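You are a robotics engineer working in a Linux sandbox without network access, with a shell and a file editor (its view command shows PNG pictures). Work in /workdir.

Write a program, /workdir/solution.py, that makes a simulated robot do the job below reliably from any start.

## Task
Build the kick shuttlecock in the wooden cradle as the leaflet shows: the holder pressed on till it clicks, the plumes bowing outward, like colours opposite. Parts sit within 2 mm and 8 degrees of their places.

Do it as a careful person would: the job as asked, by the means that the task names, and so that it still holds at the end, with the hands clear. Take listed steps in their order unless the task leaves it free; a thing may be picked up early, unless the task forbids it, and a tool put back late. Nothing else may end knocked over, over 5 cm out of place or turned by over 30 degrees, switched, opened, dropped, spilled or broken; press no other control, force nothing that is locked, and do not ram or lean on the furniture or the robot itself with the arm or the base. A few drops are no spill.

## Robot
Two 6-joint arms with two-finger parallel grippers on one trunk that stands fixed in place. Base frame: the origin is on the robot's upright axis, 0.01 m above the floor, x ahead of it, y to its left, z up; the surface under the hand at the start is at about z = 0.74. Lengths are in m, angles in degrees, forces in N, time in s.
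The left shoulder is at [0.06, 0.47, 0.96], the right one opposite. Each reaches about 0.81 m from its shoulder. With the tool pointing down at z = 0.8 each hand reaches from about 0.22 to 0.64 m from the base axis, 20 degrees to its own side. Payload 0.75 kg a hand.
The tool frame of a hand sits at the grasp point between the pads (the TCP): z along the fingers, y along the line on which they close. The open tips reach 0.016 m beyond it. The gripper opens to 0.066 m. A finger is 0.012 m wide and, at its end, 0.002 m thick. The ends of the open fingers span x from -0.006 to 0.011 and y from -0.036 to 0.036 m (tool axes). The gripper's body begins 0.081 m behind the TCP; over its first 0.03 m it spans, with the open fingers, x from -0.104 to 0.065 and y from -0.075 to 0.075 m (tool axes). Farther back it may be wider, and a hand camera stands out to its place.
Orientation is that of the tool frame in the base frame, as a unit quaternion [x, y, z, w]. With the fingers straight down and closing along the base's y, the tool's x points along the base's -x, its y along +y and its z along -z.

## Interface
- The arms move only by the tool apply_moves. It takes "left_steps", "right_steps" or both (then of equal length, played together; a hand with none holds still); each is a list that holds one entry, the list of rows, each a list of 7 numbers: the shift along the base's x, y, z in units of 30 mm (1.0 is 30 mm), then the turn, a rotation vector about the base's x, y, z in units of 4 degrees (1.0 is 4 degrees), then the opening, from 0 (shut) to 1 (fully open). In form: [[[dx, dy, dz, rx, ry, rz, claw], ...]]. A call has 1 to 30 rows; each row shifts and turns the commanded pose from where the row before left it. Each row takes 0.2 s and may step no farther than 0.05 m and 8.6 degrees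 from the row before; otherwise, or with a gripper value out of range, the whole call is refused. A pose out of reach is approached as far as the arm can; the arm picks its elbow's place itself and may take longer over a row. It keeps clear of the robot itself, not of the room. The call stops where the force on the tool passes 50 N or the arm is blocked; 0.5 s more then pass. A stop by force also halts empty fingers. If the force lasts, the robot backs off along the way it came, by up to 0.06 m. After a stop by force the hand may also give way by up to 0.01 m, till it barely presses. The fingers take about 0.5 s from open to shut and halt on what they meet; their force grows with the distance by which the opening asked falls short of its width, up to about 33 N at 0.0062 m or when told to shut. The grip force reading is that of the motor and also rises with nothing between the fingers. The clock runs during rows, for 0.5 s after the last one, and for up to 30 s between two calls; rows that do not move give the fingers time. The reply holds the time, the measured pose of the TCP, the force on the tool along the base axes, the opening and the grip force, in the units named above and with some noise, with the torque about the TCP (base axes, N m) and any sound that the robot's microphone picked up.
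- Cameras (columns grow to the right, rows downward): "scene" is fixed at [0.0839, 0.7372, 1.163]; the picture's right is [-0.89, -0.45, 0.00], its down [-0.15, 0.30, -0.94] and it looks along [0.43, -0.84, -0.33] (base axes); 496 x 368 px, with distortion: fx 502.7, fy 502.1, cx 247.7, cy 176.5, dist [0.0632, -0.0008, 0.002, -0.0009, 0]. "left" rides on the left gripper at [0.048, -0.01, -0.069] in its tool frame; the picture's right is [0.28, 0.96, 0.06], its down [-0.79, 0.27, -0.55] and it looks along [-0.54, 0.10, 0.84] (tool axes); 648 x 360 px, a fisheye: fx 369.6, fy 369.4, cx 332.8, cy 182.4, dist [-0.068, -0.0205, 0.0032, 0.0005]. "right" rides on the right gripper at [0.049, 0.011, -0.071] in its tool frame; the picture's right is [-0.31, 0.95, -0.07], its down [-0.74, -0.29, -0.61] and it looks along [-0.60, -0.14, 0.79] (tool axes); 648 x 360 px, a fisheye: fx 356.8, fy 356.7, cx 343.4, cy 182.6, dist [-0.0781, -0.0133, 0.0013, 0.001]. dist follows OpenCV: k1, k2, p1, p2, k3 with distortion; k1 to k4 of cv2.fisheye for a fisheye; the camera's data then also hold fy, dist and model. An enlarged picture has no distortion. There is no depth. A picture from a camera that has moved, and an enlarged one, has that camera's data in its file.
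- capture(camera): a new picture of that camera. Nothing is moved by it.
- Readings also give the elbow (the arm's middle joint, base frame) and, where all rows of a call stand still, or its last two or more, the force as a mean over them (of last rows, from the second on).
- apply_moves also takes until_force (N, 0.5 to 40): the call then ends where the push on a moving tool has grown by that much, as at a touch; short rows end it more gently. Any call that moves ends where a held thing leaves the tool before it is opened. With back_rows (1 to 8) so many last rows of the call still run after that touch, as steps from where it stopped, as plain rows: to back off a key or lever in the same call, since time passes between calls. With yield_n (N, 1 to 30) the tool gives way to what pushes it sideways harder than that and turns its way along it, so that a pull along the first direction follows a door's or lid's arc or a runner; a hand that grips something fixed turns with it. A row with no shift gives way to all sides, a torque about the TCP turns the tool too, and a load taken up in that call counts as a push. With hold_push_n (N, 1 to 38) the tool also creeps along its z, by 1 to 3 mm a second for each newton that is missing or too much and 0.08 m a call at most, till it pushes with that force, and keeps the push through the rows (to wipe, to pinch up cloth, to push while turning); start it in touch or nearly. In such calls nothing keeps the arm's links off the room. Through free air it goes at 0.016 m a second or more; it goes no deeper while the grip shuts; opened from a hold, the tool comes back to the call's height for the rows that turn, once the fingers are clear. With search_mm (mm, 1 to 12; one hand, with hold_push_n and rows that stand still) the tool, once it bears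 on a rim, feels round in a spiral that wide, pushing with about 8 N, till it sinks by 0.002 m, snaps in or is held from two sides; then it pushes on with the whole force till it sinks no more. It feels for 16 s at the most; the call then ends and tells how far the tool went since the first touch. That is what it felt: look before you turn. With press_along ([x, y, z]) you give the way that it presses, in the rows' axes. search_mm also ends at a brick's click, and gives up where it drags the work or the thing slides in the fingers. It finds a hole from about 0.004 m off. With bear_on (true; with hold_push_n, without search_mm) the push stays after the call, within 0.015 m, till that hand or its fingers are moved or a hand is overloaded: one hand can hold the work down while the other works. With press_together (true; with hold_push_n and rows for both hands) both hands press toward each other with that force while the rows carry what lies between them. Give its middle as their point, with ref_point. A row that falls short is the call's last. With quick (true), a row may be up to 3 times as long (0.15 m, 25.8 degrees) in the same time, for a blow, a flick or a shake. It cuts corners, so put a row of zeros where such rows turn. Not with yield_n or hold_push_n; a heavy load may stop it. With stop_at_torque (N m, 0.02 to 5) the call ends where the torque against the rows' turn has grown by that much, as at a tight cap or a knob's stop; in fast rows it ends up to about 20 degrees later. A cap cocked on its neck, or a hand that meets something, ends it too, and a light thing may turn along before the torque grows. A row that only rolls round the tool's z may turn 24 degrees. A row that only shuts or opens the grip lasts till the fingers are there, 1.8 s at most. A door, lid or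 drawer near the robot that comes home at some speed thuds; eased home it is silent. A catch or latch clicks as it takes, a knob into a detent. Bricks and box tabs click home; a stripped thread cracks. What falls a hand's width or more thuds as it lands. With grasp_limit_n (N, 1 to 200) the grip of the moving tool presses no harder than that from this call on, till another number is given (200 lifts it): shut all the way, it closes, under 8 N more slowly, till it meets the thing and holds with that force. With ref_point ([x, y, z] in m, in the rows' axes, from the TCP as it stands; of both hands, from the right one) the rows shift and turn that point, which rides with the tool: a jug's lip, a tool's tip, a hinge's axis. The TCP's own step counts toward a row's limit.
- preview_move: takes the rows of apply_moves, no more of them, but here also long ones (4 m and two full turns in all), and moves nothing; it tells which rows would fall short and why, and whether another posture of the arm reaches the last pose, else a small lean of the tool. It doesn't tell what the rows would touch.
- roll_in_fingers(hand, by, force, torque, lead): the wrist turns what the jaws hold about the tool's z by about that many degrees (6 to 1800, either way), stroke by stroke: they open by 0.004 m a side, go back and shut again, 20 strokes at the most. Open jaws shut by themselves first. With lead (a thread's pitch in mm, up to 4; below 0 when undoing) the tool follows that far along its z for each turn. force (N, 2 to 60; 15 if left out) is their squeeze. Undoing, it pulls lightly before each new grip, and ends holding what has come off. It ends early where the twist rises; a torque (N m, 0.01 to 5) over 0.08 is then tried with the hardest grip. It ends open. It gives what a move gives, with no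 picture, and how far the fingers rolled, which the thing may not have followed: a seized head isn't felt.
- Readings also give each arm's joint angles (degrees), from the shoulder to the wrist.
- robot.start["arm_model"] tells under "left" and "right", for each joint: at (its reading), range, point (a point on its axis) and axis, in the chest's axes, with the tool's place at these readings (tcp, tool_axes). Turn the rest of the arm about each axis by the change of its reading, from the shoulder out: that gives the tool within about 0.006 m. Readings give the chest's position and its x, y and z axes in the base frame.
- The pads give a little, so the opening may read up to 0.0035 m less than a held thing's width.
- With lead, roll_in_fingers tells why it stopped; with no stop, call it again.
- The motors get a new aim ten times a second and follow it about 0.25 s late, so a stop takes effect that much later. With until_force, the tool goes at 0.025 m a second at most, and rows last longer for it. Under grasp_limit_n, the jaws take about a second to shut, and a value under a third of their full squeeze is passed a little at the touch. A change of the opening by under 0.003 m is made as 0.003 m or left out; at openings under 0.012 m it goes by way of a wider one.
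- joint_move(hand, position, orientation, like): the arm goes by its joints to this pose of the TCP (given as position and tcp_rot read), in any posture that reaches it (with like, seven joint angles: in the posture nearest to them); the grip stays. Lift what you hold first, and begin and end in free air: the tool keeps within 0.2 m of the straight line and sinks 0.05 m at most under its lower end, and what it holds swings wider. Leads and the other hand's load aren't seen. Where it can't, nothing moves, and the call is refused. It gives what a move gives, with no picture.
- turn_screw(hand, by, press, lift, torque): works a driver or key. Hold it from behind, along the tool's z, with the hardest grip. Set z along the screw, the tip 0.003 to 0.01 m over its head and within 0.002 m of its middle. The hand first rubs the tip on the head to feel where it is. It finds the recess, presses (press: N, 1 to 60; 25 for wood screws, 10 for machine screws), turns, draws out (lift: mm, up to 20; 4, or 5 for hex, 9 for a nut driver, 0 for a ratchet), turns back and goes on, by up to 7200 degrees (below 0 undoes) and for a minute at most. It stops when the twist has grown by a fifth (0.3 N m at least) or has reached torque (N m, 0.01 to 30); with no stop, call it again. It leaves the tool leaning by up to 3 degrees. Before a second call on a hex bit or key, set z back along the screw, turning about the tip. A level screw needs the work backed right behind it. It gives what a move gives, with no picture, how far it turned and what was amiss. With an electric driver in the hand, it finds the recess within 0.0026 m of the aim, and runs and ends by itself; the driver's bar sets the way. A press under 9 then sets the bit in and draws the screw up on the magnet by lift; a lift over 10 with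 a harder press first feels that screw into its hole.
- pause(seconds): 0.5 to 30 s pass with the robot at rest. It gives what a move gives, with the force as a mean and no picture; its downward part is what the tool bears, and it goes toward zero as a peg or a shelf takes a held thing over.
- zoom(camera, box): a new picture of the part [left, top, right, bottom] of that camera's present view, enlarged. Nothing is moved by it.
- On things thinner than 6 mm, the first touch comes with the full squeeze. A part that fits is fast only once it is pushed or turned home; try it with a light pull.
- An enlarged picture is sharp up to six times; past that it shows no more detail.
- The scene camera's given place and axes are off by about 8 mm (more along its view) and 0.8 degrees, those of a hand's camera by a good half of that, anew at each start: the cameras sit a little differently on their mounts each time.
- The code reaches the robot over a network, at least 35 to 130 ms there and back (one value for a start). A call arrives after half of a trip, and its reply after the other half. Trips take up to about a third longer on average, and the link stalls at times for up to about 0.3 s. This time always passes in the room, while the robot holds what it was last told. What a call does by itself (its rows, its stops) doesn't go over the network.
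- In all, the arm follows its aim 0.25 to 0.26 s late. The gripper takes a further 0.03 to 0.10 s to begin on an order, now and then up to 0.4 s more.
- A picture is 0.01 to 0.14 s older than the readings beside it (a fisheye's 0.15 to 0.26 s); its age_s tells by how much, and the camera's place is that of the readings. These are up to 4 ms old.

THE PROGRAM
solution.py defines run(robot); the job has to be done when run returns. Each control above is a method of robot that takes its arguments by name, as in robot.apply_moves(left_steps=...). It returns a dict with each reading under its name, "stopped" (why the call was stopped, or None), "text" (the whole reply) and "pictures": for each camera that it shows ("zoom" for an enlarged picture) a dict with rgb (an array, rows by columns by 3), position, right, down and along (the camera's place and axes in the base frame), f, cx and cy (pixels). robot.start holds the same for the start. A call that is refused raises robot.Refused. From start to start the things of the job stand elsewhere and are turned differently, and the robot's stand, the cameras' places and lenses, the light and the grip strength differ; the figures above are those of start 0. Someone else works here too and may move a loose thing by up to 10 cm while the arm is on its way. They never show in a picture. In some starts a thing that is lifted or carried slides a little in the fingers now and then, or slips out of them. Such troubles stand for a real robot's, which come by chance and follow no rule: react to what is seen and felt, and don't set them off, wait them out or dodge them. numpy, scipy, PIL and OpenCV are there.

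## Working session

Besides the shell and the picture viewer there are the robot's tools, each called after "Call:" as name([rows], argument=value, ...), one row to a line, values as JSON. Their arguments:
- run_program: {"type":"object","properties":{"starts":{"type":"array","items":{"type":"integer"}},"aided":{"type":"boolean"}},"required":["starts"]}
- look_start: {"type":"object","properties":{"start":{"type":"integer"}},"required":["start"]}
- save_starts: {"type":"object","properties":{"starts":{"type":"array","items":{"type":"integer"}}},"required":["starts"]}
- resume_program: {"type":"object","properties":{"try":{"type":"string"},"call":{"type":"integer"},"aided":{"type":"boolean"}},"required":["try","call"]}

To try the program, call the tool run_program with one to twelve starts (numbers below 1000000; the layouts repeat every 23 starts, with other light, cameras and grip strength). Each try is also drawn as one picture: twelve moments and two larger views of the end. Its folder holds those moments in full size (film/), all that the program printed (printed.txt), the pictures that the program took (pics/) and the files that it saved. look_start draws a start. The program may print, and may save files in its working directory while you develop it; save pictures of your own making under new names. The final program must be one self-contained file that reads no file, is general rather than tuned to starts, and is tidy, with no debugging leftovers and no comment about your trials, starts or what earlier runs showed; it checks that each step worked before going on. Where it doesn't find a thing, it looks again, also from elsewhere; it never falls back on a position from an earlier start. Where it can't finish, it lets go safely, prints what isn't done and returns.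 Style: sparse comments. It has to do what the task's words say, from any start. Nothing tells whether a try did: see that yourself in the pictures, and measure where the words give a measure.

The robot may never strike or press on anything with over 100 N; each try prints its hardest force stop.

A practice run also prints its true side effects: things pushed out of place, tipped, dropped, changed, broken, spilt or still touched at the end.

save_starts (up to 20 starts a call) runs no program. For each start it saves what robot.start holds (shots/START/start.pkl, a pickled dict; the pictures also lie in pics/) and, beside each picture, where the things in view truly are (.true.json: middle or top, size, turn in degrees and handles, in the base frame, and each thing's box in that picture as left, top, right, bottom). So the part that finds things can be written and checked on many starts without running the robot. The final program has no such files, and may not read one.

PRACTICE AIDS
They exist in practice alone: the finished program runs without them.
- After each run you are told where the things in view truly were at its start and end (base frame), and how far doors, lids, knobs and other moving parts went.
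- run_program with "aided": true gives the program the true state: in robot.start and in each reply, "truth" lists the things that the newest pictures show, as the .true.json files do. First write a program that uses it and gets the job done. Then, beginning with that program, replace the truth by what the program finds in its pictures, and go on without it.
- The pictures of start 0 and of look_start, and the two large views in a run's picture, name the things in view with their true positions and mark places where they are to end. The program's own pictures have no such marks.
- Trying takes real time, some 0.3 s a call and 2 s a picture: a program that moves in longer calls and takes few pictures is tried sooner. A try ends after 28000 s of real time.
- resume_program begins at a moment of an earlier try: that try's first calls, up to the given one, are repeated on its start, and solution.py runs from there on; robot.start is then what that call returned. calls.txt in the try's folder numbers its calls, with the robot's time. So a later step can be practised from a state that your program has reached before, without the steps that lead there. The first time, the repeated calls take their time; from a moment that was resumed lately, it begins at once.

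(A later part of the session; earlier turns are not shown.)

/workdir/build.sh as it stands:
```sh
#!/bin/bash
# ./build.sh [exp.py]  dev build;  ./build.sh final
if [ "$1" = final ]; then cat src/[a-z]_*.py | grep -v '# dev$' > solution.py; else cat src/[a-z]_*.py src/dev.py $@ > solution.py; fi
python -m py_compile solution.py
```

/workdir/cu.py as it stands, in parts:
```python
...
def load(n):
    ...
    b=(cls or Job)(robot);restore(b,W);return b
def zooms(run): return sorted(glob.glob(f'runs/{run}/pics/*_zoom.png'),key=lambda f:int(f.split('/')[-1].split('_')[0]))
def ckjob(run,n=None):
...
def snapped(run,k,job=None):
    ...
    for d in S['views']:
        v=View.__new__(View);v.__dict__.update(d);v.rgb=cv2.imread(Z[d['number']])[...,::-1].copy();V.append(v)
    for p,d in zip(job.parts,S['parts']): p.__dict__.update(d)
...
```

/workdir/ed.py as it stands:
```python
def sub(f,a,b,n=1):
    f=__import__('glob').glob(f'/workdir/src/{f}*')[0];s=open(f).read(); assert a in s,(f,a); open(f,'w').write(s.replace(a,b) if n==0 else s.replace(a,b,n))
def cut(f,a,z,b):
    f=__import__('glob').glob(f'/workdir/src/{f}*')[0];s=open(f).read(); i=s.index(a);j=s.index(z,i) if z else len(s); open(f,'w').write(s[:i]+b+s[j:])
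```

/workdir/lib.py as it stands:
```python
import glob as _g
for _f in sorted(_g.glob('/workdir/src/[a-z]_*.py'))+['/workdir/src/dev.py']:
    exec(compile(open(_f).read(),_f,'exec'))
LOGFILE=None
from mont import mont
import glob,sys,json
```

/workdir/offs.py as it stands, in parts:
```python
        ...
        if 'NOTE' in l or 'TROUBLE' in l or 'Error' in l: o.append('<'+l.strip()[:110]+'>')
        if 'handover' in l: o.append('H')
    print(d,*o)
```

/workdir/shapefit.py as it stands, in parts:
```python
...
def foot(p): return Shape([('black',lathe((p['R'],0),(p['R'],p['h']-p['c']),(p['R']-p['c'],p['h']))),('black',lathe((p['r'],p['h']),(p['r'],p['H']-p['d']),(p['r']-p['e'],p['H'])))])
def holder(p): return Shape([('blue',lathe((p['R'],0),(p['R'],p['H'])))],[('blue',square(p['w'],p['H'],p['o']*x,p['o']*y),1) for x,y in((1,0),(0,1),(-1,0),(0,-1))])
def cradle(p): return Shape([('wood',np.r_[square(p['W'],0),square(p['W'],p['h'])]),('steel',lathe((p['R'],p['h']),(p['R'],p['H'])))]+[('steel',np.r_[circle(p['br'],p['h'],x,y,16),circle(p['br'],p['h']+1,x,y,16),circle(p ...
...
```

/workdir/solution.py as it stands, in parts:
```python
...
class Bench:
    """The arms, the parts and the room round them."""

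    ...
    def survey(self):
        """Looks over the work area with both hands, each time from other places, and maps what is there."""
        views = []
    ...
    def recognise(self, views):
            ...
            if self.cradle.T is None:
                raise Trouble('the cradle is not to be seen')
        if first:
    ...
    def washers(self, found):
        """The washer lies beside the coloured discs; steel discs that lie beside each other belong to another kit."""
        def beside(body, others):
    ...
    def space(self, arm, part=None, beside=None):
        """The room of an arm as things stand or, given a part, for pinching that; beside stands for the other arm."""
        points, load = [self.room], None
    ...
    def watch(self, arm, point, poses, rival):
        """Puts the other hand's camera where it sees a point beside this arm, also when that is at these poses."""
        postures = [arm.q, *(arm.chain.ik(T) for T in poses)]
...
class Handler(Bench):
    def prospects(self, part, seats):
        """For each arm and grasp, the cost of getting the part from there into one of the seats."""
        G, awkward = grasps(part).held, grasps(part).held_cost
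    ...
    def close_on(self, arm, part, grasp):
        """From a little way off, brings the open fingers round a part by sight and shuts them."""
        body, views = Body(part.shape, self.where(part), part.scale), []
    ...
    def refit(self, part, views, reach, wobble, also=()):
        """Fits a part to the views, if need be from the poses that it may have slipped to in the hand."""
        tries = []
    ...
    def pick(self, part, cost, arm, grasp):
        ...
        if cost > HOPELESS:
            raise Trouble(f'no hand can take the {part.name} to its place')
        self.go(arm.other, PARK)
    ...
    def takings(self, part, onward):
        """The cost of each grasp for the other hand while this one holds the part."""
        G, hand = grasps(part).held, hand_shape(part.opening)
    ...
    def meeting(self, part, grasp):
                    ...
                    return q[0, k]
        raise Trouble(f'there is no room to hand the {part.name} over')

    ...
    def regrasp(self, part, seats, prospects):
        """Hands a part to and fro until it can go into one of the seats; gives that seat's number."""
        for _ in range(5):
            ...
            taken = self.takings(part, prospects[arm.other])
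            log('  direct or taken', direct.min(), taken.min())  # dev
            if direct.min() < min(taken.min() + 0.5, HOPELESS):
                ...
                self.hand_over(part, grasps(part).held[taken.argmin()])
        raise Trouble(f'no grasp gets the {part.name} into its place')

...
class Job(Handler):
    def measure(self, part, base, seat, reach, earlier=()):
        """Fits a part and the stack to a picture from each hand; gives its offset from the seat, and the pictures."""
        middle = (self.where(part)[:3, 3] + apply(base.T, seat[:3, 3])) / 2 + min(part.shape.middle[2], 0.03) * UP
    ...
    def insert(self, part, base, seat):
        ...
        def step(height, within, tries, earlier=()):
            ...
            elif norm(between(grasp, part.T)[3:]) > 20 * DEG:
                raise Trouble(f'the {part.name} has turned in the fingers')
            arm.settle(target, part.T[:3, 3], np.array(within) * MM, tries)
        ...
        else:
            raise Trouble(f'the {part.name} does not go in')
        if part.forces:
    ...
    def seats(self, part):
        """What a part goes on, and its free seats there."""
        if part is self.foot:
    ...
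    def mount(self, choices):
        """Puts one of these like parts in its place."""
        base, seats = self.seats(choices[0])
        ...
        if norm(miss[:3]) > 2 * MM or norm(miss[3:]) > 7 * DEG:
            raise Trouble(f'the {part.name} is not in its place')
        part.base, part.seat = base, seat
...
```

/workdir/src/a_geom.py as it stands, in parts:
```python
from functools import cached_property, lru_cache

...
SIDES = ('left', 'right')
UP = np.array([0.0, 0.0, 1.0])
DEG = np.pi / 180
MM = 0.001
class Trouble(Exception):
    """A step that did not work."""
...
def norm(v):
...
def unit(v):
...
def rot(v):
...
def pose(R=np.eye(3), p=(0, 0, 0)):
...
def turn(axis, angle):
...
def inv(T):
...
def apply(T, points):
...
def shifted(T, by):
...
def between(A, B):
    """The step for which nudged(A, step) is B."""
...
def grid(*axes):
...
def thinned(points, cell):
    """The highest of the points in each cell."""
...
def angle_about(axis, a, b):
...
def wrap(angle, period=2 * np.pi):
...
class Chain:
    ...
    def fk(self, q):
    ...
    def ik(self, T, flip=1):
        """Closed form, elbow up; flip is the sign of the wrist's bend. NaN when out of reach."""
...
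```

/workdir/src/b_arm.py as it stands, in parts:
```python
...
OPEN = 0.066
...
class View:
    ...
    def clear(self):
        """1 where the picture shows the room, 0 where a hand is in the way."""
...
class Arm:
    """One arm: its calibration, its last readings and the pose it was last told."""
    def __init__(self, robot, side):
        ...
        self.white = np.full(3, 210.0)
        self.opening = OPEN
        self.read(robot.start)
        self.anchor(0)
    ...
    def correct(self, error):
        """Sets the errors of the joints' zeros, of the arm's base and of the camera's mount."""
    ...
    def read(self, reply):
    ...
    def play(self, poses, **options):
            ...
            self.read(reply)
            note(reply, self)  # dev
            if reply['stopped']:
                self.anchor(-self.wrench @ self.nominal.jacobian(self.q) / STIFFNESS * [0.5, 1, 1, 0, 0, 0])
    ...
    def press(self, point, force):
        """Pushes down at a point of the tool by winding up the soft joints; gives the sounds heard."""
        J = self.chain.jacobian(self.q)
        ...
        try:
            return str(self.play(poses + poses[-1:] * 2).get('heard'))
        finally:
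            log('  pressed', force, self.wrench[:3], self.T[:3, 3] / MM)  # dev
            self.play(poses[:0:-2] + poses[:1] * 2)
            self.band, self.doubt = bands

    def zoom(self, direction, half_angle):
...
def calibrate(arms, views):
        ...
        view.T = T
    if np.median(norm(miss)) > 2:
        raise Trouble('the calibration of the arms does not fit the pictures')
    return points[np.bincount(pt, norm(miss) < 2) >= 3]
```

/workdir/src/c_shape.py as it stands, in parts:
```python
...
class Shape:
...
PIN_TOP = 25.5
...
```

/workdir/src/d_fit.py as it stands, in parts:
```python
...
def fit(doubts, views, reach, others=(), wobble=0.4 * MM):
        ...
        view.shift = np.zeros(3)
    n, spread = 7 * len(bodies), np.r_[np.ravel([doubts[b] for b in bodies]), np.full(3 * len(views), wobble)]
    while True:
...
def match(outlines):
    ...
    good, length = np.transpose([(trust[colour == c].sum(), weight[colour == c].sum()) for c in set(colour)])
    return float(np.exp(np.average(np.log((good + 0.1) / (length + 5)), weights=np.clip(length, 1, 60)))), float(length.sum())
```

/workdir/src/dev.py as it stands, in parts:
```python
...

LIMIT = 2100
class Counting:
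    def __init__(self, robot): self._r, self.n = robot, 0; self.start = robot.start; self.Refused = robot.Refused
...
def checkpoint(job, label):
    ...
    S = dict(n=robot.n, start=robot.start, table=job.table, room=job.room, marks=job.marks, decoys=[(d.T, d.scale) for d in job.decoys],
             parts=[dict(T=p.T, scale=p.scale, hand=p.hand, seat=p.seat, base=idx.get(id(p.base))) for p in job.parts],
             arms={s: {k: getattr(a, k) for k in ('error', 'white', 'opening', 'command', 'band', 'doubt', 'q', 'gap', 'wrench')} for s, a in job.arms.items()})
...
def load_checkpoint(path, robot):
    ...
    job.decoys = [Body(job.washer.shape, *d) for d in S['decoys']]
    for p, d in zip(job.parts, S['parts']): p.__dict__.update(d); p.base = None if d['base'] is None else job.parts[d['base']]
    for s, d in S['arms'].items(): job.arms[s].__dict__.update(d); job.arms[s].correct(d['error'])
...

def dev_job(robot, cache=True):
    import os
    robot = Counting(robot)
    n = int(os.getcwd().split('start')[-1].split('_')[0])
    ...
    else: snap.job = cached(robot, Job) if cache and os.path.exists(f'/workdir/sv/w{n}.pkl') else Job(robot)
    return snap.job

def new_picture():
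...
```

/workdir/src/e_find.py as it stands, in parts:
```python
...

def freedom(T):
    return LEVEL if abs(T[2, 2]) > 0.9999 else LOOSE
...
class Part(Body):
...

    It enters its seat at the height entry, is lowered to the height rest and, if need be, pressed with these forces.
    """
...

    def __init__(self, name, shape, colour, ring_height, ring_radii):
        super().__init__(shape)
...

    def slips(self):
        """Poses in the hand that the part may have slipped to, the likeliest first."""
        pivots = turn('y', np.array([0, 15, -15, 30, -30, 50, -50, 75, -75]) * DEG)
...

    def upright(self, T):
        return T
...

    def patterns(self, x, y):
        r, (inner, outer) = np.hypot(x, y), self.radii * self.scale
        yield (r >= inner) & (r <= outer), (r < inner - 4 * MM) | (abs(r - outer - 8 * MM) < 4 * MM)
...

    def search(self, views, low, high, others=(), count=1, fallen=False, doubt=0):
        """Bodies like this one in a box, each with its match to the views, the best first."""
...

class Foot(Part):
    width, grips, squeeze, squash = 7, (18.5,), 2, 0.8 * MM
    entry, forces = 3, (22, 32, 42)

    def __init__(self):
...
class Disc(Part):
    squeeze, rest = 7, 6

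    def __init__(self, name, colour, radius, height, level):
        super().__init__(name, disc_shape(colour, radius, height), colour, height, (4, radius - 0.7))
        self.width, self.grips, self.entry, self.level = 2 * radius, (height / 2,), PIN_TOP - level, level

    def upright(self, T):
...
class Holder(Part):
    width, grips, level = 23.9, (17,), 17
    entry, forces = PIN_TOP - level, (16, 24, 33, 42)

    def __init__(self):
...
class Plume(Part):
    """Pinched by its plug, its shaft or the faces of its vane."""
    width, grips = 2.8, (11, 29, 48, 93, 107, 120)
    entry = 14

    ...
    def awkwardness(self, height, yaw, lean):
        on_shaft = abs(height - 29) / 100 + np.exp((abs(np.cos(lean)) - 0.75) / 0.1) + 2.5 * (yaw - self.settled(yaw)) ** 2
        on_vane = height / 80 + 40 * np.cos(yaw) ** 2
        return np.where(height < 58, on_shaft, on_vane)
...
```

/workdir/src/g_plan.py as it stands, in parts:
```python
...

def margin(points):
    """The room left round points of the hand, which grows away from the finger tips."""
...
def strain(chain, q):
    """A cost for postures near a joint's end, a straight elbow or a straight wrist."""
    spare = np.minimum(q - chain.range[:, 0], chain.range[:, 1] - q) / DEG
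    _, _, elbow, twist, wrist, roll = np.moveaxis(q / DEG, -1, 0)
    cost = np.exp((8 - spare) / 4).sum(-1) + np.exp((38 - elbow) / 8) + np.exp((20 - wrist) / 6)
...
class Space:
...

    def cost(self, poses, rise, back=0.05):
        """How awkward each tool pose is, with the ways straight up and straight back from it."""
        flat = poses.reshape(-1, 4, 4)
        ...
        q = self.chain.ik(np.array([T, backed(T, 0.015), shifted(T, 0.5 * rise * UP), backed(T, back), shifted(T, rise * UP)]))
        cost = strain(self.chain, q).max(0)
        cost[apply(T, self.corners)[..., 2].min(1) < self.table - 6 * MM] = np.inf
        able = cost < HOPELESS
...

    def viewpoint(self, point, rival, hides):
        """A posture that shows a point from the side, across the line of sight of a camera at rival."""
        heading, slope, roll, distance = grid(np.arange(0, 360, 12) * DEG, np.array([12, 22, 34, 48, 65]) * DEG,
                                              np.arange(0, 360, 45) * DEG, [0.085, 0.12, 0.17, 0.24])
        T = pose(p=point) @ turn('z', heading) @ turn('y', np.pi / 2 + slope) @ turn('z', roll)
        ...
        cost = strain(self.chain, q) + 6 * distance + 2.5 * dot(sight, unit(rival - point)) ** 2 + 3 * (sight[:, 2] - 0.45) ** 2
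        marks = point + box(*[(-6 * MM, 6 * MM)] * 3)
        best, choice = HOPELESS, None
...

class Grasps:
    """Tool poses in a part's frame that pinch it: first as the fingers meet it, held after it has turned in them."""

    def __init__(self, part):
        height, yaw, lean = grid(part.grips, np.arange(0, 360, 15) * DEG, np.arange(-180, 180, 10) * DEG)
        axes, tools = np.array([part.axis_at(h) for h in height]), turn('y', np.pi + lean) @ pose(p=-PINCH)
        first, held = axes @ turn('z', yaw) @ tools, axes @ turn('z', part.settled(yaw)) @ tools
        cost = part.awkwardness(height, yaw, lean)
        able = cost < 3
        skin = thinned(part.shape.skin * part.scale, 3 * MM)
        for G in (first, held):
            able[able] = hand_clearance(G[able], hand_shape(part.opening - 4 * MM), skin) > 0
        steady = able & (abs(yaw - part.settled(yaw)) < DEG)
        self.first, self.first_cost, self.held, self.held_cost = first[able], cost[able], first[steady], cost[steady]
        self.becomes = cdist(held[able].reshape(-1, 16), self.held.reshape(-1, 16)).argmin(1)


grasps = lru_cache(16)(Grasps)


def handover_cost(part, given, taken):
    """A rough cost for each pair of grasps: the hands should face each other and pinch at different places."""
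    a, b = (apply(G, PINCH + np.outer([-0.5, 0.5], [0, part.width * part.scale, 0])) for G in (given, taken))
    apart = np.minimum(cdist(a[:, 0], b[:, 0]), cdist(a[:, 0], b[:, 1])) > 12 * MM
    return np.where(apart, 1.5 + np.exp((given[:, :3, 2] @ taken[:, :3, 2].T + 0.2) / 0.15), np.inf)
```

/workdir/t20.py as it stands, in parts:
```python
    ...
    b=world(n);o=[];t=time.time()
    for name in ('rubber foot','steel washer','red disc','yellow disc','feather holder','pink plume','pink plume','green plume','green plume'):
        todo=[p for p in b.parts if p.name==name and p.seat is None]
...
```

View /tmp/m.png

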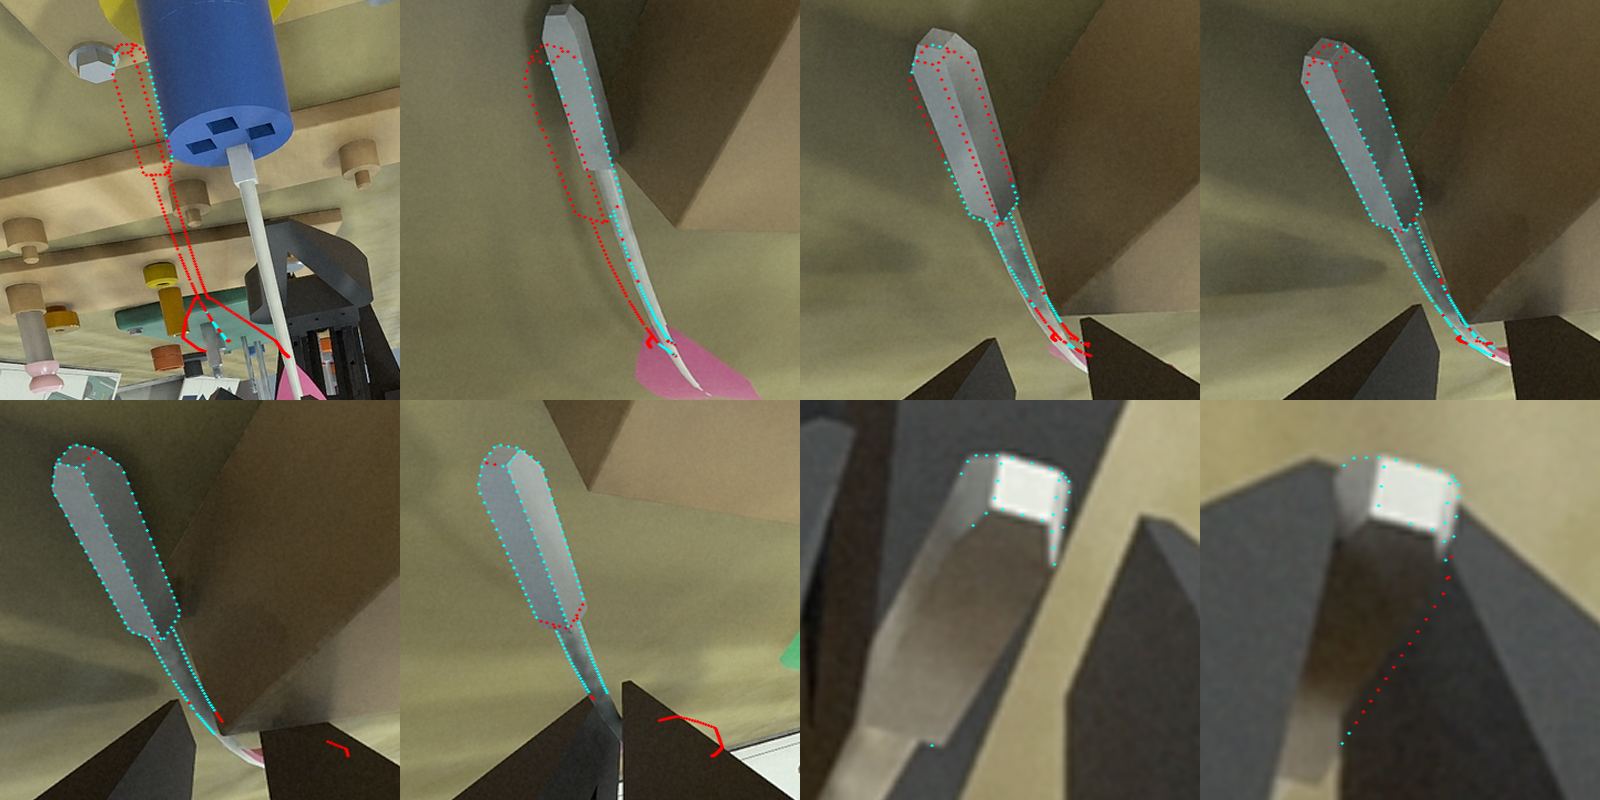

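```bash
cd /workdir && ls runs/033_start14/pics | head -4; sed -i "s|def zooms(run): return sorted(glob.glob(f'runs/{run}/pics/\*_zoom.png'),|def zooms(run): return sorted([f for f in glob.glob(f'runs/{run}/pics/*_zoom.png') if '/000_' not in f],|" cu.py && OMP_NUM_THREADS=1 python t32.py
```

```text
446_zoom.json
446_zoom.png
450_zoom.json
450_zoom.png
7 0.03649870582576821 158.4831697227662 [ 1.74 -0.78  0.35 -0.14  0.61 -0.48] [-0.12  0.06 -0.02]
8 0.05257380748355849 275.209494544079 [ 1.36  0.8  -1.13  0.08  0.22 -0.11] [ 0.27 -0.29  0.03]
9 0.11476230064416046 394.786282567113 [ 3.05  1.04 -2.22  0.71  0.22 -1.33] [-0.09 -0.    0.01]
10 0.15948974741668176 514.5566412020797 [ 2.25  0.81 -2.38  0.38  0.09 -1.15] [0.22 0.19 0.13]
11 0.5429837857463476 101.14899513636465 [ 0.89 -0.52 -3.46  0.26  1.03 -0.32] [ 4.89 -0.3  52.38]
12 0.29314398937573544 101.0575989856469 [ 0.29  4.19 -2.5   0.77  2.32 -1.55] [ 0.68 -4.22 51.83]
17 0.5922907806871895 10.897162907823697 [0.32 0.04 0.13 0.76 0.16 0.12] [ 0.13 -0.39 10.7 ]
18 0.38361368038326693 20.29770530394647 [-0.95 -1.29 -0.57  0.02  2.47 -0.18] [-1.73 -1.9  10.66]
```

View /tmp/m.png

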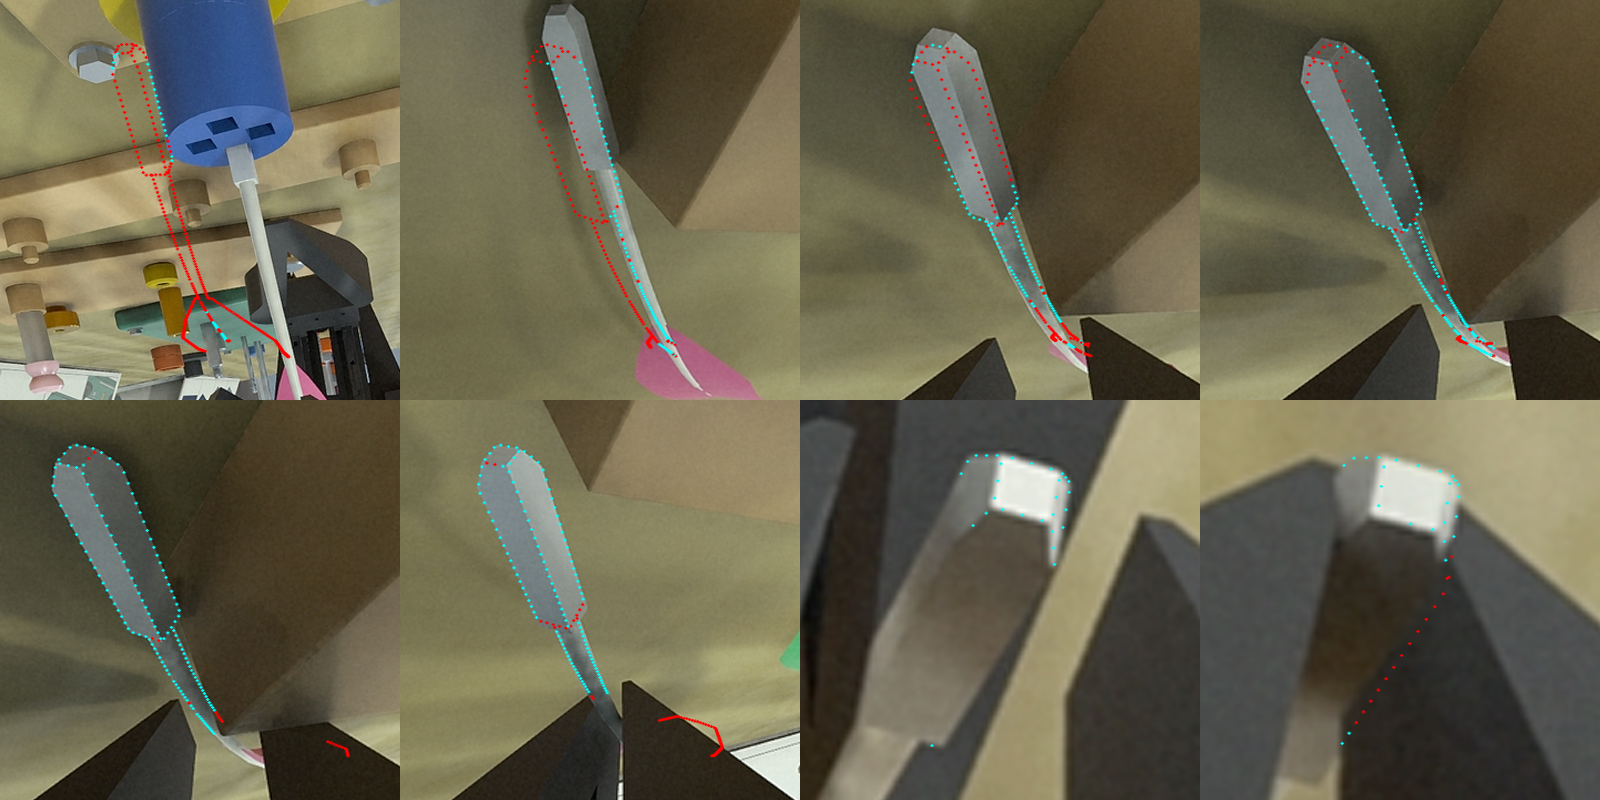

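```bash
cd /workdir && python - <<'EOF'
s=open('cu.py').read()
s=s.replace("v.rgb=cv2.imread(Z[d['number']])","f=min(Z[d['number']:d['number']+2],key=lambda f:(lambda J:abs(J['f']-d['f'])+1000*norm(J['position']-(job.arms[d['side']].nominal.fk(d['joints'][d['side']])@job.arms[d['side']].given_mount)[:3,3]))(json.load(open(f[:-3]+'json'))));v.rgb=cv2.imread(f)")
open('cu.py','w').write(s)
EOF
OMP_NUM_THREADS=1 python t32.py
```

```text
7 0.8069640640980641 161.0768656558936 [-0.21 -0.27 -0.1  -0.32 -0.22  0.  ] [0.01 0.02 0.01]
8 0.8016525435753257 277.6872665077744 [-0.44 -0.34 -0.07 -0.45 -0.28 -0.02] [ 0.18 -0.06  0.01]
9 0.7788773793053069 396.2720959929331 [-0.49 -0.3  -0.1  -0.4  -0.34 -0.04] [ 0.18 -0.05  0.09]
10 0.7640747876551706 509.00775255681424 [-0.49 -0.28 -0.17 -0.33 -0.34 -0.05] [0.12 0.06 0.2 ]
11 0.8064850959313298 92.53822139310498 [-0.51  1.11  2.34  2.61 -1.53  0.9 ] [ 4.81 -1.43 50.55]
12 0.6546855489222876 92.91417804098893 [-0.14  0.73  3.26  6.67 -2.06 -1.28] [ 4.72 -0.91 50.43]
17 0.5821901453679399 10.867160330315981 [ 0.02  0.23 -0.03  0.64  0.55  0.38] [-0.09 -0.23 10.53]
18 0.6047445791482415 22.62752802823602 [-0.07 -0.29  0.13 -0.07  0.27  0.78] [-1.17 -1.03 11.08]
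```

View /tmp/m.png

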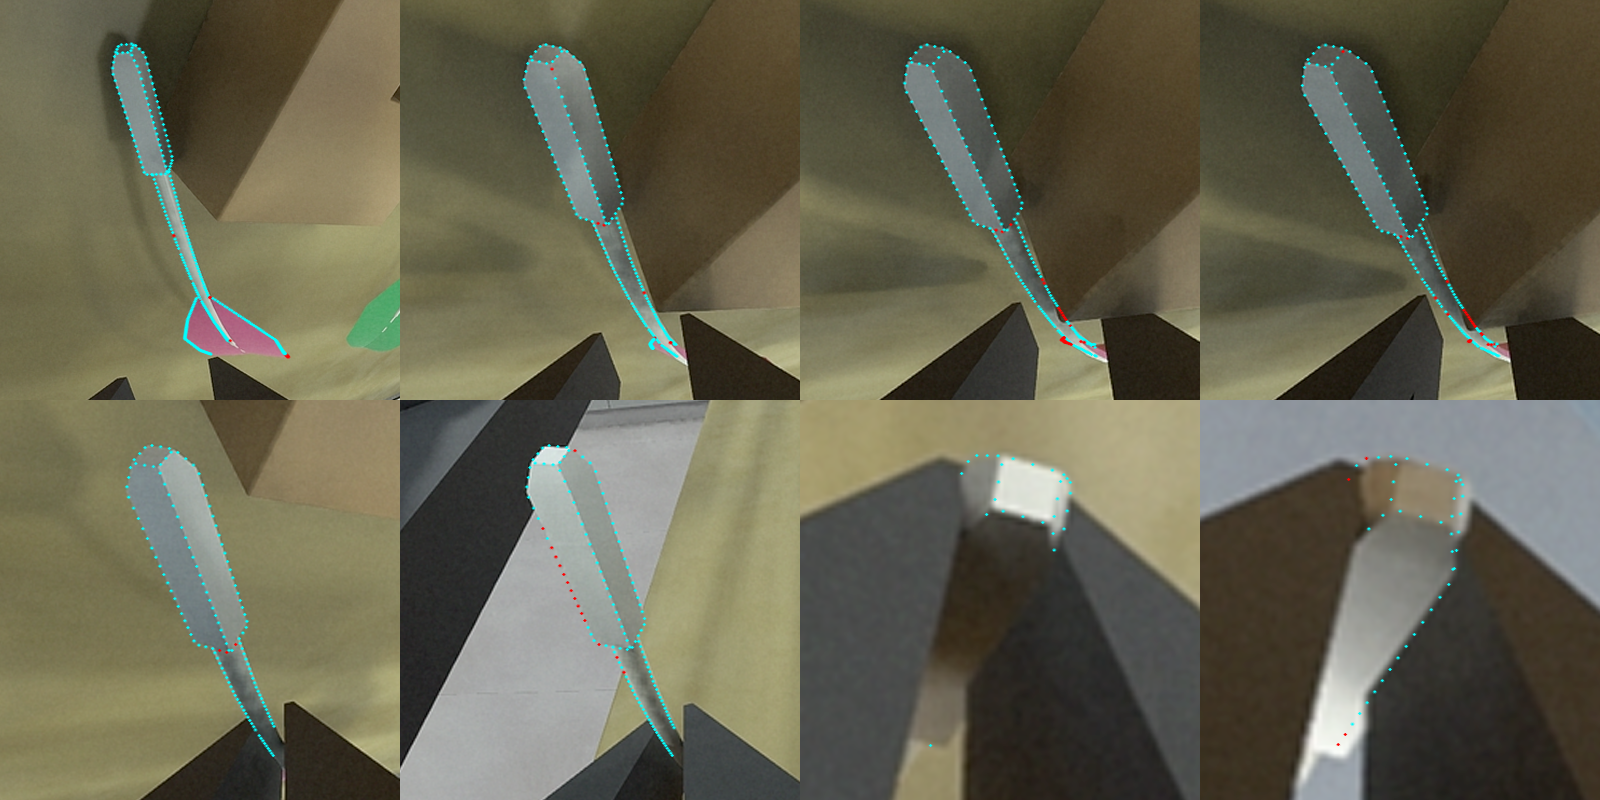

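```bash
cd /workdir && python - <<'EOF'
from ed import *
sub('d_','(good + 0.1) / (length + 5)','(good + 1) / (length + 5)')
sub('d_','np.full(3 * len(views), wobble)]','np.repeat(wobble * np.ones(len(views)), 3)]')
sub('a_','from functools import','from collections import Counter\nfrom functools import')
# ---- parts
cut('e_','LOOSE =','def freedom','''def doubt(shift, turn):
    return np.r_[shift * MM * np.ones(3), turn * np.full(3, DEG), 1e-5]


FIXED, FIRM, NEAR, HELD = doubt(0.01, 0.01), doubt(0.5, 1), doubt(1.5, 1.5), doubt(2, 6)
LEVEL, LOOSE = doubt(10, (0.3, 0.3, 20)), doubt(10, 20)
ANY_SIZE = np.r_[np.zeros(6), 0.05]
FAINT, FAIR, GOOD, SURE = 0.28, 0.4, 0.55, 0.68
STROKE = 0.01


''')
cut('e_','''    It enters its seat''','''    def __init__(self, name''','''    It enters its seat at the height entry, at most play off the middle, and is let go at the height rest.
    """
    width, grips, skews, squeeze = 0, (), (0,), 200
    entry, rest, play, lean = 0, 0, 0.6, 7.5
    seat = aim = None

''')
cut('e_','''    def slips(self):
        """Poses''','''    def upright''','''    def pinched(self):
        """Where shutting fingers bring the part in their frame."""
        axis = self.axis_at(self.pivot[2] / self.mm)
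        A = self.T @ axis
        along = unit(A[:3, 2] * [1, 0, 1])
        R = rot(unit(np.cross(A[:3, 2], along)) * np.arcsin(abs(A[1, 2]))) @ A[:3, :3]
        yaw = angle_about(along, R[:, 1], np.eye(3)[1])
        return pose(R, A[:3, 3] * [1, 0, 1]) @ turn('z', yaw - self.settled(yaw)) @ inv(axis)

    def slips(self, count):
        """Poses in the hand that the part may have slipped to, the likelier ones first."""
        spread = np.sqrt(np.arange(1, count + 1) / 30) * np.c_[[20 * DEG, 35 * DEG, 6 * MM]]
        swing, roll, slide = np.random.default_rng(0).normal(0, spread)
        axis = self.axis_at(self.pivot[2] / self.mm)
        rolled = self.T @ axis @ turn('z', roll) @ pose(p=np.outer(slide, UP)) @ inv(axis)
        return pose(p=PINCH) @ turn('y', swing) @ pose(p=-PINCH) @ rolled

    def fills(self, gap):
        """Whether the part can be between fingers that have shut this far."""
        return gap > self.width * self.mm / 4

''')
cut('e_','''    def search(self''','''class Foot''','''    def search(self, views, low, high, others, hints, count, first):
        """Bodies like this one, at the hinted poses or elsewhere in a box, the best match first."""
        found, tried = [], 0

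        def attempt(T):
            body = Body(self.shape, T, self.scale)
            fit({body: freedom(T) + first * ANY_SIZE}, showing(views, apply(T, self.mark)), 5 * MM, others)
            mark = apply(body.T, self.mark * body.scale)
            rivals = [b for b in found if b.shows(self.colour, mark)]
            if all(b.match < body.match for b in rivals) and not any(b.shows(self.colour, mark) for b in others):
                found[:] = [b for b in found if b not in rivals] + [body]

        def sure():
            return [b for b in found if b.match > SURE]

        for T in hints:
            attempt(T)
        for place in self.spots(views, low, high) if len(sure()) < count else ():
            near = showing(views, place)
            if len(near) > 1 and not any(b.shows(self.colour, place) for b in sure() + others):
                tried += 1
                for T in self.guesses(near, place, not first):
                    attempt(T)
            if len(sure()) >= count or tried == 10:
                break
        log(self.name, np.sort([b.match for b in found])[::-1])  # dev
        return sorted([b for b in found if b.match > FAIR], key=lambda b: -b.match)


''')
sub('e_','    entry, forces = 3, (22, 32, 42)\n','    entry, rest, play, lean = 3, 4.5, 0.45, 3.5\n')
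sub('e_','    squeeze, rest = 7, 6\n','    squeeze = 10\n')
sub('e_','''        self.width, self.grips, self.entry, self.level = 2 * radius, (height / 2,), PIN_TOP - level, level
''','''        self.width, self.grips, self.level = 2 * radius, (height / 2,), level
        self.entry, self.rest = PIN_TOP - level, PIN_TOP - level + 1.5
''')
sub('e_','    entry, forces = PIN_TOP - level, (16, 24, 33, 42)\n','    entry = PIN_TOP - level\n')
sub('e_','    width, grips = 2.8, (11, 29, 48, 93, 107, 120)\n','    width, grips, skews = 2.8, (11, 29, 48, 93, 107, 120), (0, 15, -15, 30, -30, 45, -45)\n')
sub('e_','height / 80 + 40 * np.cos(yaw) ** 2','height / 80 + 11 * np.cos(yaw) ** 2')
cut('e_','''    def slips(self):
        axis''','''    def patterns(self, x, y):
        for angle''','''    def fills(self, gap):
        return super().fills(gap) or self.pivot[2] > 55 * self.mm

''')
# ---- planner
sub('g_','''def margin(''','''def short_of(T):
    return shifted(backed(T, 0.022), 0.03 * UP)


def margin(''')
sub('g_','''    spare = np.minimum(q - chain.range[:, 0], chain.range[:, 1] - q) / DEG
''','''    spare = np.minimum(q - chain.range[:, 0], chain.range[:, 1] - q) / DEG + [0, 2.5, 0, 0, 0, 0]
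''')
sub('g_','''    def cost(self, poses, rise, back=0.05):
''','''    def dislike(self, poses):
        """A cost for tool poses like those at which something has gone wrong."""
        weight = np.array([2, 2, 2, 15])
        return sum(2 * np.exp(-np.sum(((poses - T) * weight) ** 2, axis=(1, 2))) for T in self.arm.failures)

    def cost(self, poses, rise, back=0.05):
''')
sub('g_','        cost = strain(self.chain, q).max(0)\n','        cost = strain(self.chain, q).max(0) + self.dislike(T)\n')
sub('g_','def viewpoint(self, point, rival, hides):','def viewpoint(self, point, rival, hides, nearest):')
sub('g_','[0.085, 0.12, 0.17, 0.24])','np.geomspace(nearest, nearest + 0.16, 4))')
sub('g_','''        marks = point + box(''','''        cost += self.dislike(T)
        marks = point + box(''')
cut('g_','class Grasps','def handover_cost','''class Grasps:
    """Tool poses in a part's frame that pinch it: first as the fingers meet it, held after it has turned in them."""

    def __init__(self, part, askew):
        height, yaw, lean = grid(part.grips, np.arange(0, 360, 15) * DEG, np.arange(-180, 180, 5 if askew else 10) * DEG)
        axes, tools = np.array([part.axis_at(h) for h in height]), turn('y', np.pi + lean) @ pose(p=-PINCH)
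        first, held = axes @ turn('z', yaw) @ turn('x', askew * DEG) @ tools, axes @ turn('z', part.settled(yaw)) @ tools
        self.opening = round(part.opening + abs(askew) / 3 * MM, 3)
        cost = part.awkwardness(height, yaw, lean)
        able = cost < 4.2
        skin = thinned(part.shape.skin * part.scale, 3 * MM)
        for G, opening in ((first, self.opening), (held, part.opening)):
            able[able] = hand_clearance(G[able], hand_shape(opening - 4 * MM), skin) > 0
        steady = able & (cost < 3) & (abs(yaw - part.settled(yaw)) < DEG)
        self.first, self.first_cost = first[able], cost[able] + abs(askew) / 8
        self.held, self.held_cost = (grasps(part).held, grasps(part).held_cost) if askew else (first[steady], cost[steady])
        self.becomes = cdist(held[able].reshape(-1, 16) * np.tile([1, 1, 1, 50], 4), self.held.reshape(-1, 16) * np.tile([1, 1, 1, 50], 4)).argmin(1)


@lru_cache(48)
def grasps(part, askew=0):
    return Grasps(part, askew)


''')
sub('g_','''        self.becomes = cdist(held[able].reshape(-1, 16) * np.tile([1, 1, 1, 50], 4), self.held.reshape(-1, 16) * np.tile([1, 1, 1, 50], 4)).argmin(1)
''','''        self.becomes = cdist(*((G * [1, 1, 1, 50]).reshape(-1, 16) for G in (held[able], self.held))).argmin(1)
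''')
# ---- arm
sub('b_','''        self.opening = OPEN
''','''        self.opening, self.heard, self.failures = OPEN, '', []
''')
sub('b_','''            note(reply, self)  # dev
''','''            self.heard += str(reply.get('heard') or '')
            note(reply, self)  # dev
''')
sub('b_','''by winding up the soft joints; gives the sounds heard."""''','''by winding up the soft joints."""''')
cut('b_','''        try:
            return str(self.play''','''    def zoom''','''        self.play(poses + poses[-1:] * 2)
        log('  pressed', force, self.wrench[:3], self.T[:3, 3] / MM)  # dev
        self.play(poses[:0:-2] + poses[:1] * 2)
        self.band, self.doubt = bands

''')
sub('b_','''    if np.median(norm(miss)) > 2:
''','''    if np.median(norm(miss)) > 2:
        for arm in arms:
            arm.correct(np.zeros(18))
''')
EOF
cat > src/h_job.py <<'EOF'


# ---------------------------------------------------------------- the bench

SURVEY = np.radians([
    (15, -5, 110, -10, 70, -70), (15, 5, 110, -35, 35, -50), (15, 40, 40, 30, 115, -25), (15, 25, 75, -10, 110, -10),
    (60, 45, 40, -40, 80, -10), (50, 0, 115, 40, 40, -5), (20, 15, 90, 20, 90, 10), (15, 5, 100, 10, 100, 20),
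    (15, 5, 105, 35, 45, 25), (60, 15, 80, -15, 100, 30), (35, 35, 50, 10, 60, 105), (70, 30, 60, -40, 95, 145)])
SPIN = turn('z', np.arange(0, 360, 15) * DEG)


class Bench:
    """The arms, the parts and the room round them."""

    def __init__(self, robot):
        self.arms = {side: Arm(robot, side) for side in SIDES}
        self.arms['left'].other, self.arms['right'].other = self.arms['right'], self.arms['left']
        self.cradle, self.foot, self.holder = Part('cradle', CRADLE, 'steel', 15, (20, 26)), Foot(), Holder()
        self.washer = Disc('steel washer', 'steel', 13.76, 2, 9)
        self.red, self.yellow = Disc('red disc', 'red', 17.65, 3, 11), Disc('yellow disc', 'yellow', 17.65, 3, 14)
        self.plumes = [Plume(vane) for vane in ('pink', 'pink', 'green', 'green')]
        self.parts = [self.cradle, self.foot, self.holder, self.red, self.yellow, *self.plumes, self.washer]
        self.order = [self.foot, self.washer, self.red, self.yellow, self.holder, *self.plumes]
        self.decoys, self.marks, self.table, self.room = [], None, 0.745, np.zeros((0, 3))
        self.postures, self.rng = SURVEY, np.random.default_rng(0)

    def known(self):
        return [p for p in self.parts if p.T is not None] + self.decoys

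    def loose(self):
        return [p for p in self.order if p.T is not None and p.seat is None and not p.hand]

    def seated(self):
        return [p for p in self.order if p.seat is not None]

    def where(self, part):
        return self.arms[part.hand].T @ part.T if part.hand else part.T

    def skin(self, part):
        return apply(self.where(part), part.shape.skin * part.scale)

    def seats(self, part):
        """What a part goes on, and its free seats there."""
        if part is self.foot:
            return self.cradle, shifted(SPIN, 12 * part.mm * UP)
        if part not in self.plumes:
            return self.foot, shifted(SPIN[::6 if part is self.holder else 1], part.level * part.mm * UP)
        seats = pose(SOCKETS[:, :3, :3], (SOCKETS[:, :3, 3] - part.entry * UP) * part.mm)[part.vane == 'pink'::2]
        taken = [p.seat for p in self.seated() if p is not part]
        return self.holder, np.array([T for T in seats if not any(np.allclose(T, other) for other in taken)])

    def seat_of(self, part):
        """The seat in which a part sits, or None."""
        base, seats = self.seats(part)
        for seat, miss in zip(seats, between(seats, inv(base.T) @ part.T)):
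            if norm(miss[:3]) < 2 * MM and norm(miss[3:6 if part in self.plumes else 5]) < part.lean * DEG:
                return seat
        return None

    def displaced(self, views):
        """The parts, from the top of the stack down, that the views do not show in their seats."""
        seated, out = self.seated(), []
        doubts = {p: NEAR if p in self.plumes else FIRM for p in seated}
        fit({self.cradle: FIXED, **doubts}, showing(views, self.foot.T[:3, 3] + 0.04 * UP), 3 * MM, self.known(), 1.5 * MM)
        log('  stack', snap('stack', showing(views, self.foot.T[:3, 3] + 0.04 * UP)[::-1]))  # dev
        for part in seated[::-1]:
            log('   ', part.name, part.match, part.seen, between(part.seat, inv(self.seats(part)[0].T) @ part.T) / MD)  # dev
            if part.belied(FAIR) or self.seat_of(part) is None:
                out.append(part)
            elif part not in self.plumes:
                break
        return out

    def survey(self):
        """Looks over the work area with both hands, each time from other places, and maps what is there."""
        views, postures = [], self.postures
        self.postures = SURVEY + self.rng.normal(0, [5, 2, 2, 6, 5, 10], SURVEY.shape) * DEG
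        for arm in self.arms.values():
            self.go(arm.other, PARK)
            self.spread(arm, OPEN)
            for q in postures[self.space(arm).clearance(postures) > 0.9 * AMPLE]:
                if strain(arm.chain, q) < HOPELESS:
                    self.go(arm, q)
                    views.append(arm.zoom(np.array([0, -0.1, 1]), 0.6))
        if self.marks is None:
            self.marks = calibrate(list(self.arms.values()), views)
        for part in self.displaced(views) if self.seated() else ():
            part.seat = None
        self.recognise(views)
        self.room = room_points(height_map(views, self.table, [p for p in self.parts if p.T is not None]), self.table, self.marks)
        colour_map.cache_clear()
        keep_views(self, views)  # dev

    def recognise(self, views):
        """Finds the cradle and each loose part in these views."""
        first = self.cradle.T is None
        low, high = np.r_[AREA[0], self.table - 0.012], np.r_[AREA[1], self.table + 0.055]
        for part in self.parts[not first:]:
            twins = [p for p in self.parts if p.name == part.name and p.seat is None]
            if part in twins[:1]:
                others = [p for p in self.known() if p not in twins]
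                hints = [T for p in twins for T in (p.T, p.aim) if T is not None]
                count = len(twins) + (2 - len(self.decoys[:2])) * (part is self.washer)
                found = part.search(views, low, high, others, hints, count, first)
                for twin in twins:
                    twin.T = None
                for twin, body in zip(twins, self.washers(found) if part is self.washer else found):
                    twin.T, twin.scale = part.upright(body.T), body.scale
            if self.cradle.T is None:
                raise Trouble('the cradle is not to be seen')
        if first:
            known = [p for p in self.parts if p.T is not None]
            scale = np.median([p.scale for p in known])
            for part in self.parts:
                part.scale = scale
            for part in known:
                fit({part: freedom(part.T)}, showing(views, part.T[:3, 3]), 2 * MM, known)
            yaw = np.arctan2(self.cradle.T[1, 0], self.cradle.T[0, 0])
            self.cradle.T = self.cradle.T @ turn('z', wrap(yaw, np.pi / 2) - yaw)
            self.table = self.cradle.T[2, 3]

    def washers(self, found):
        """The washer lies beside the coloured discs; steel discs that lie beside each other belong to another kit."""
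        def beside(body, others):
            return sum(norm(o.T[:3, 3] - body.T[:3, 3]) < 0.082 for o in others if o is not body and o.T is not None)

        steel = [b for b in found if b.match > SURE] + self.decoys
        merit = {b: b.match - GOOD + beside(b, (self.red, self.yellow)) / 5 - beside(b, steel) / 2 for b in found}
        best = [b for b in sorted(found, key=merit.get) if merit[b] > 0 and b.match > 0.5][-1:]
        self.decoys = [b for b in steel if b not in best]
        return best

    def space(self, arm, part=None, beside=None, opening=None):
        """The room of an arm as things stand or, given a part, for pinching that; beside stands for the other arm."""
        points, load = [self.room], None
        for body in self.known():
            if body is not part and body.hand == arm.side:
                load = apply(body.T, thinned(body.shape.skin * body.scale, 5 * MM))
            elif body is not part:
                points.append(self.skin(body))
        if beside is not None or not part:
            points.append(arm_points(arm.other, arm.other.q) if beside is None else beside)
        narrow = round(part.opening - STROKE if part else arm.gap, 3)
        wide = max(opening or narrow + STROKE * bool(part), narrow)
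        return Space(arm, self.table, np.concatenate(points), hand_shape(wide, wide - narrow), load)

    def cramped(self, arm, opening=None):
        return self.space(arm, opening=opening).clearance(arm.q[None])[0] < AMPLE / 2

    def go(self, arm, q):
        if np.isnan(q).any():
            raise Trouble(f'a pose is out of the {arm.side} arm\'s reach')
        if np.abs(q - arm.q).max() > 2 * DEG:
            arm.follow(self.space(arm).path(q), 0.7)

    def spread(self, arm, opening):
        if opening > arm.opening and self.cramped(arm, opening):
            self.go(arm, PARK)
        arm.grip(opening)

    def watch(self, arm, point, rival, poses=(), nearest=0.085):
        """Puts the other hand's camera where it sees a point beside this arm, also when that is at these poses."""
        postures = [arm.q, *(arm.chain.ik(T) for T in poses)]
        postures = [q for q in postures if not np.isnan(q).any()]
        screens = [Body(hand_shape(round(arm.gap, 3)), arm.chain.fk(q)) for q in postures]
        screens += [p for p in self.plumes if p.seat is not None]
        room = cKDTree(self.room)

        def hides(marks, eye):
            hidden = room.query(np.linspace(marks, eye, 40), distance_upper_bound=4 * MM)[0].min(0) < 1
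            for body in screens:
                local = apply(inv(body.T), np.r_[marks, [eye]]) / body.scale
                hidden |= body.shape.crossed(local[:-1], local[-1], MM).any(1)
            return hidden

        self.spread(arm.other, OPEN)
        space = self.space(arm.other, beside=np.concatenate([arm_points(arm, q) for q in postures]))
        self.go(arm.other, space.viewpoint(point, rival, hides, nearest))


# ---------------------------------------------------------------- handling the parts

HOVER = 0.024


class Lost(Trouble):
    def __init__(self, part):
        super().__init__(f'the {part.name} is not where it was expected')


class Handler(Bench):
    def prospects(self, part, seats):
        """For each arm and grasp, the cost of getting the part from there into one of the seats."""
        G, awkward = grasps(part).held, grasps(part).held_cost
        handover = handover_cost(part, G, G)
        best = direct = {arm: awkward + self.seating(arm, part, seats[:, None] @ G).min(0) for arm in self.arms.values()}
        for _ in range(3):
            best = {arm: np.minimum(direct[arm], awkward + (handover + best[arm.other]).min(1)) for arm in direct}
        log('  direct', np.array([d.min() for d in direct.values()]))  # dev
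        return best

    def seating(self, arm, part, poses, beside=None):
        """The cost of putting a part in, for each tool pose at which it would be in its seat."""
        return self.space(arm, part, beside).cost(shifted(poses, part.rest * part.mm * UP), HOVER + (part.entry - part.rest) * part.mm)

    def best_pick(self, part, prospects):
        """The cost, arm, grasp and opening of the best way to pick a part up."""
        best = HOPELESS, None, None, None
        for askew in part.skews:
            for arm, onward in prospects.items():
                if onward.min() + abs(askew) / 8 < best[0]:
                    g = grasps(part, askew) if askew else grasps(part)
                    cost = g.first_cost + (onward - g.held_cost)[g.becomes]
                    able = cost < best[0]
                    if able.any():
                        cost[able] += self.space(arm, part, opening=g.opening).cost(part.T @ g.first[able], 0.04, 0.022)
                    if cost.min() < best[0]:
                        best = cost.min(), arm, g.first[cost.argmin()], g.opening
        return best

    def look_at(self, arm, body):
        return arm.look(apply(self.where(body), body.shape.middle), body.shape.radius + 12 * MM)

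    def close_on(self, arm, part, grasp):
        """From a little way off, brings the open fingers round a part by sight and shuts them."""
        body = Body(part.shape, self.where(part), part.scale)
        others = [p for p in self.known() if p is not part]
        tips = np.concatenate(hand_shape(arm.opening).pieces)
        for spread, reach, back, within in ((NEAR, 5, 16, 1.5), (FIRM, 2, 5, 1), (FIRM, 2, 0, 0.6), (FIRM, 2, 0, 0.8)):
            view = self.look_at(arm, body)
            fit({body: spread}, [view], reach * MM, others, 0.01 * MM)
            log('  close', part.name, body.match, round(body.seen), between(self.where(part), body.T) / MD, snap('close', [view]))  # dev
            if body.belied(FAIR if spread is NEAR else FAINT):
                raise Lost(part)
            goal = backed(body.T @ grasp, back * MM)
            goal = shifted(goal, max(self.table + 0.2 * MM - apply(goal, tips)[:, 2].min(), 0) * UP)
            arm.settle(goal, PINCH, within * MM, 5)
        part.T, part.hand = inv(arm.T) @ body.T, arm.side
        part.T = part.pinched()
        arm.grip(0, part.squeeze)

    def refit(self, part, views, reach, wobble, also=(), slips=30):
        """Fits a part to the views, if need be from the poses that it may have slipped to in the hand."""
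        starts = part.slips(slips) if part.hand else []
        doubts = {part: HELD, **{p: FIXED for p in also}}
        fit(doubts, views, reach, self.known(), wobble)
        best, choice = part.merit + 0.06, part.T
        first, tries = part.match, 0  # dev
        for T in starts:
            if best > SURE:
                break
            part.T = T
            tries += 1  # dev
            fit(doubts, views, 5 * MM, self.known(), wobble)
            if part.match > GOOD and part.merit > max(best, FAIR):
                best, choice = part.merit, part.T
        part.T = choice
        fit({**doubts, **{p: FIRM for p in also[1:]}}, views, 1.5 * MM, self.known(), wobble)
        log('  refit', part.name, first, part.match, round(part.seen), tries, np.array([p.match for p in also]), np.ravel([v.shift / MM for v in views]).round(1), snap(part.name, views))  # dev
        if part.belied(FAIR) or part.hand and not part.fills(self.arms[part.hand].gap):
            raise Lost(part)

    def check_hold(self, part, watched=False, slips=30):
        arm = self.arms[part.hand]
        before = part.T  # dev
        views = [self.look_at(a, part) for a in (arm, arm.other)[:1 + watched]]
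        self.refit(part, views, 5 * MM, np.array([0.01, 1.5])[:len(views)] * MM, slips=slips)
        log('  hold', arm.gap / MM, between(before, part.T) / MD, 'pinch', part.pivot / MM)  # dev

    def pick(self, part, cost, arm, grasp, opening):
        if cost >= HOPELESS:
            raise Trouble(f'no hand can take the {part.name} to its place')
        log('pick', part.name, arm.side, cost, opening, apply(grasp, PINCH) / MM, (part.T @ grasp)[:3, 2], arm.chain.ik(part.T @ grasp) / DEG)  # dev
        self.go(arm.other, PARK)
        self.spread(arm, opening)
        self.go(arm, arm.chain.ik(short_of(part.T @ grasp)))
        self.close_on(arm, part, grasp)
        arm.glide(shifted(arm.T, 0.035 * UP))
        self.check_hold(part)

    def takings(self, part, onward):
        """The cost of each grasp for the other hand while this one holds the part."""
        G, hand = grasps(part).held, hand_shape(part.opening)
        cost = onward + handover_cost(part, inv(part.T)[None], G)[0]
        likely, rest = np.split(np.argsort(cost), [120])
        cost[rest], relative = np.inf, part.T @ G[likely]
        cost[likely] += tightness(np.minimum(*(hand_clearance(T, hand, hand.points) for T in (relative, inv(relative)))))
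        return cost

    def meeting(self, part, grasp):
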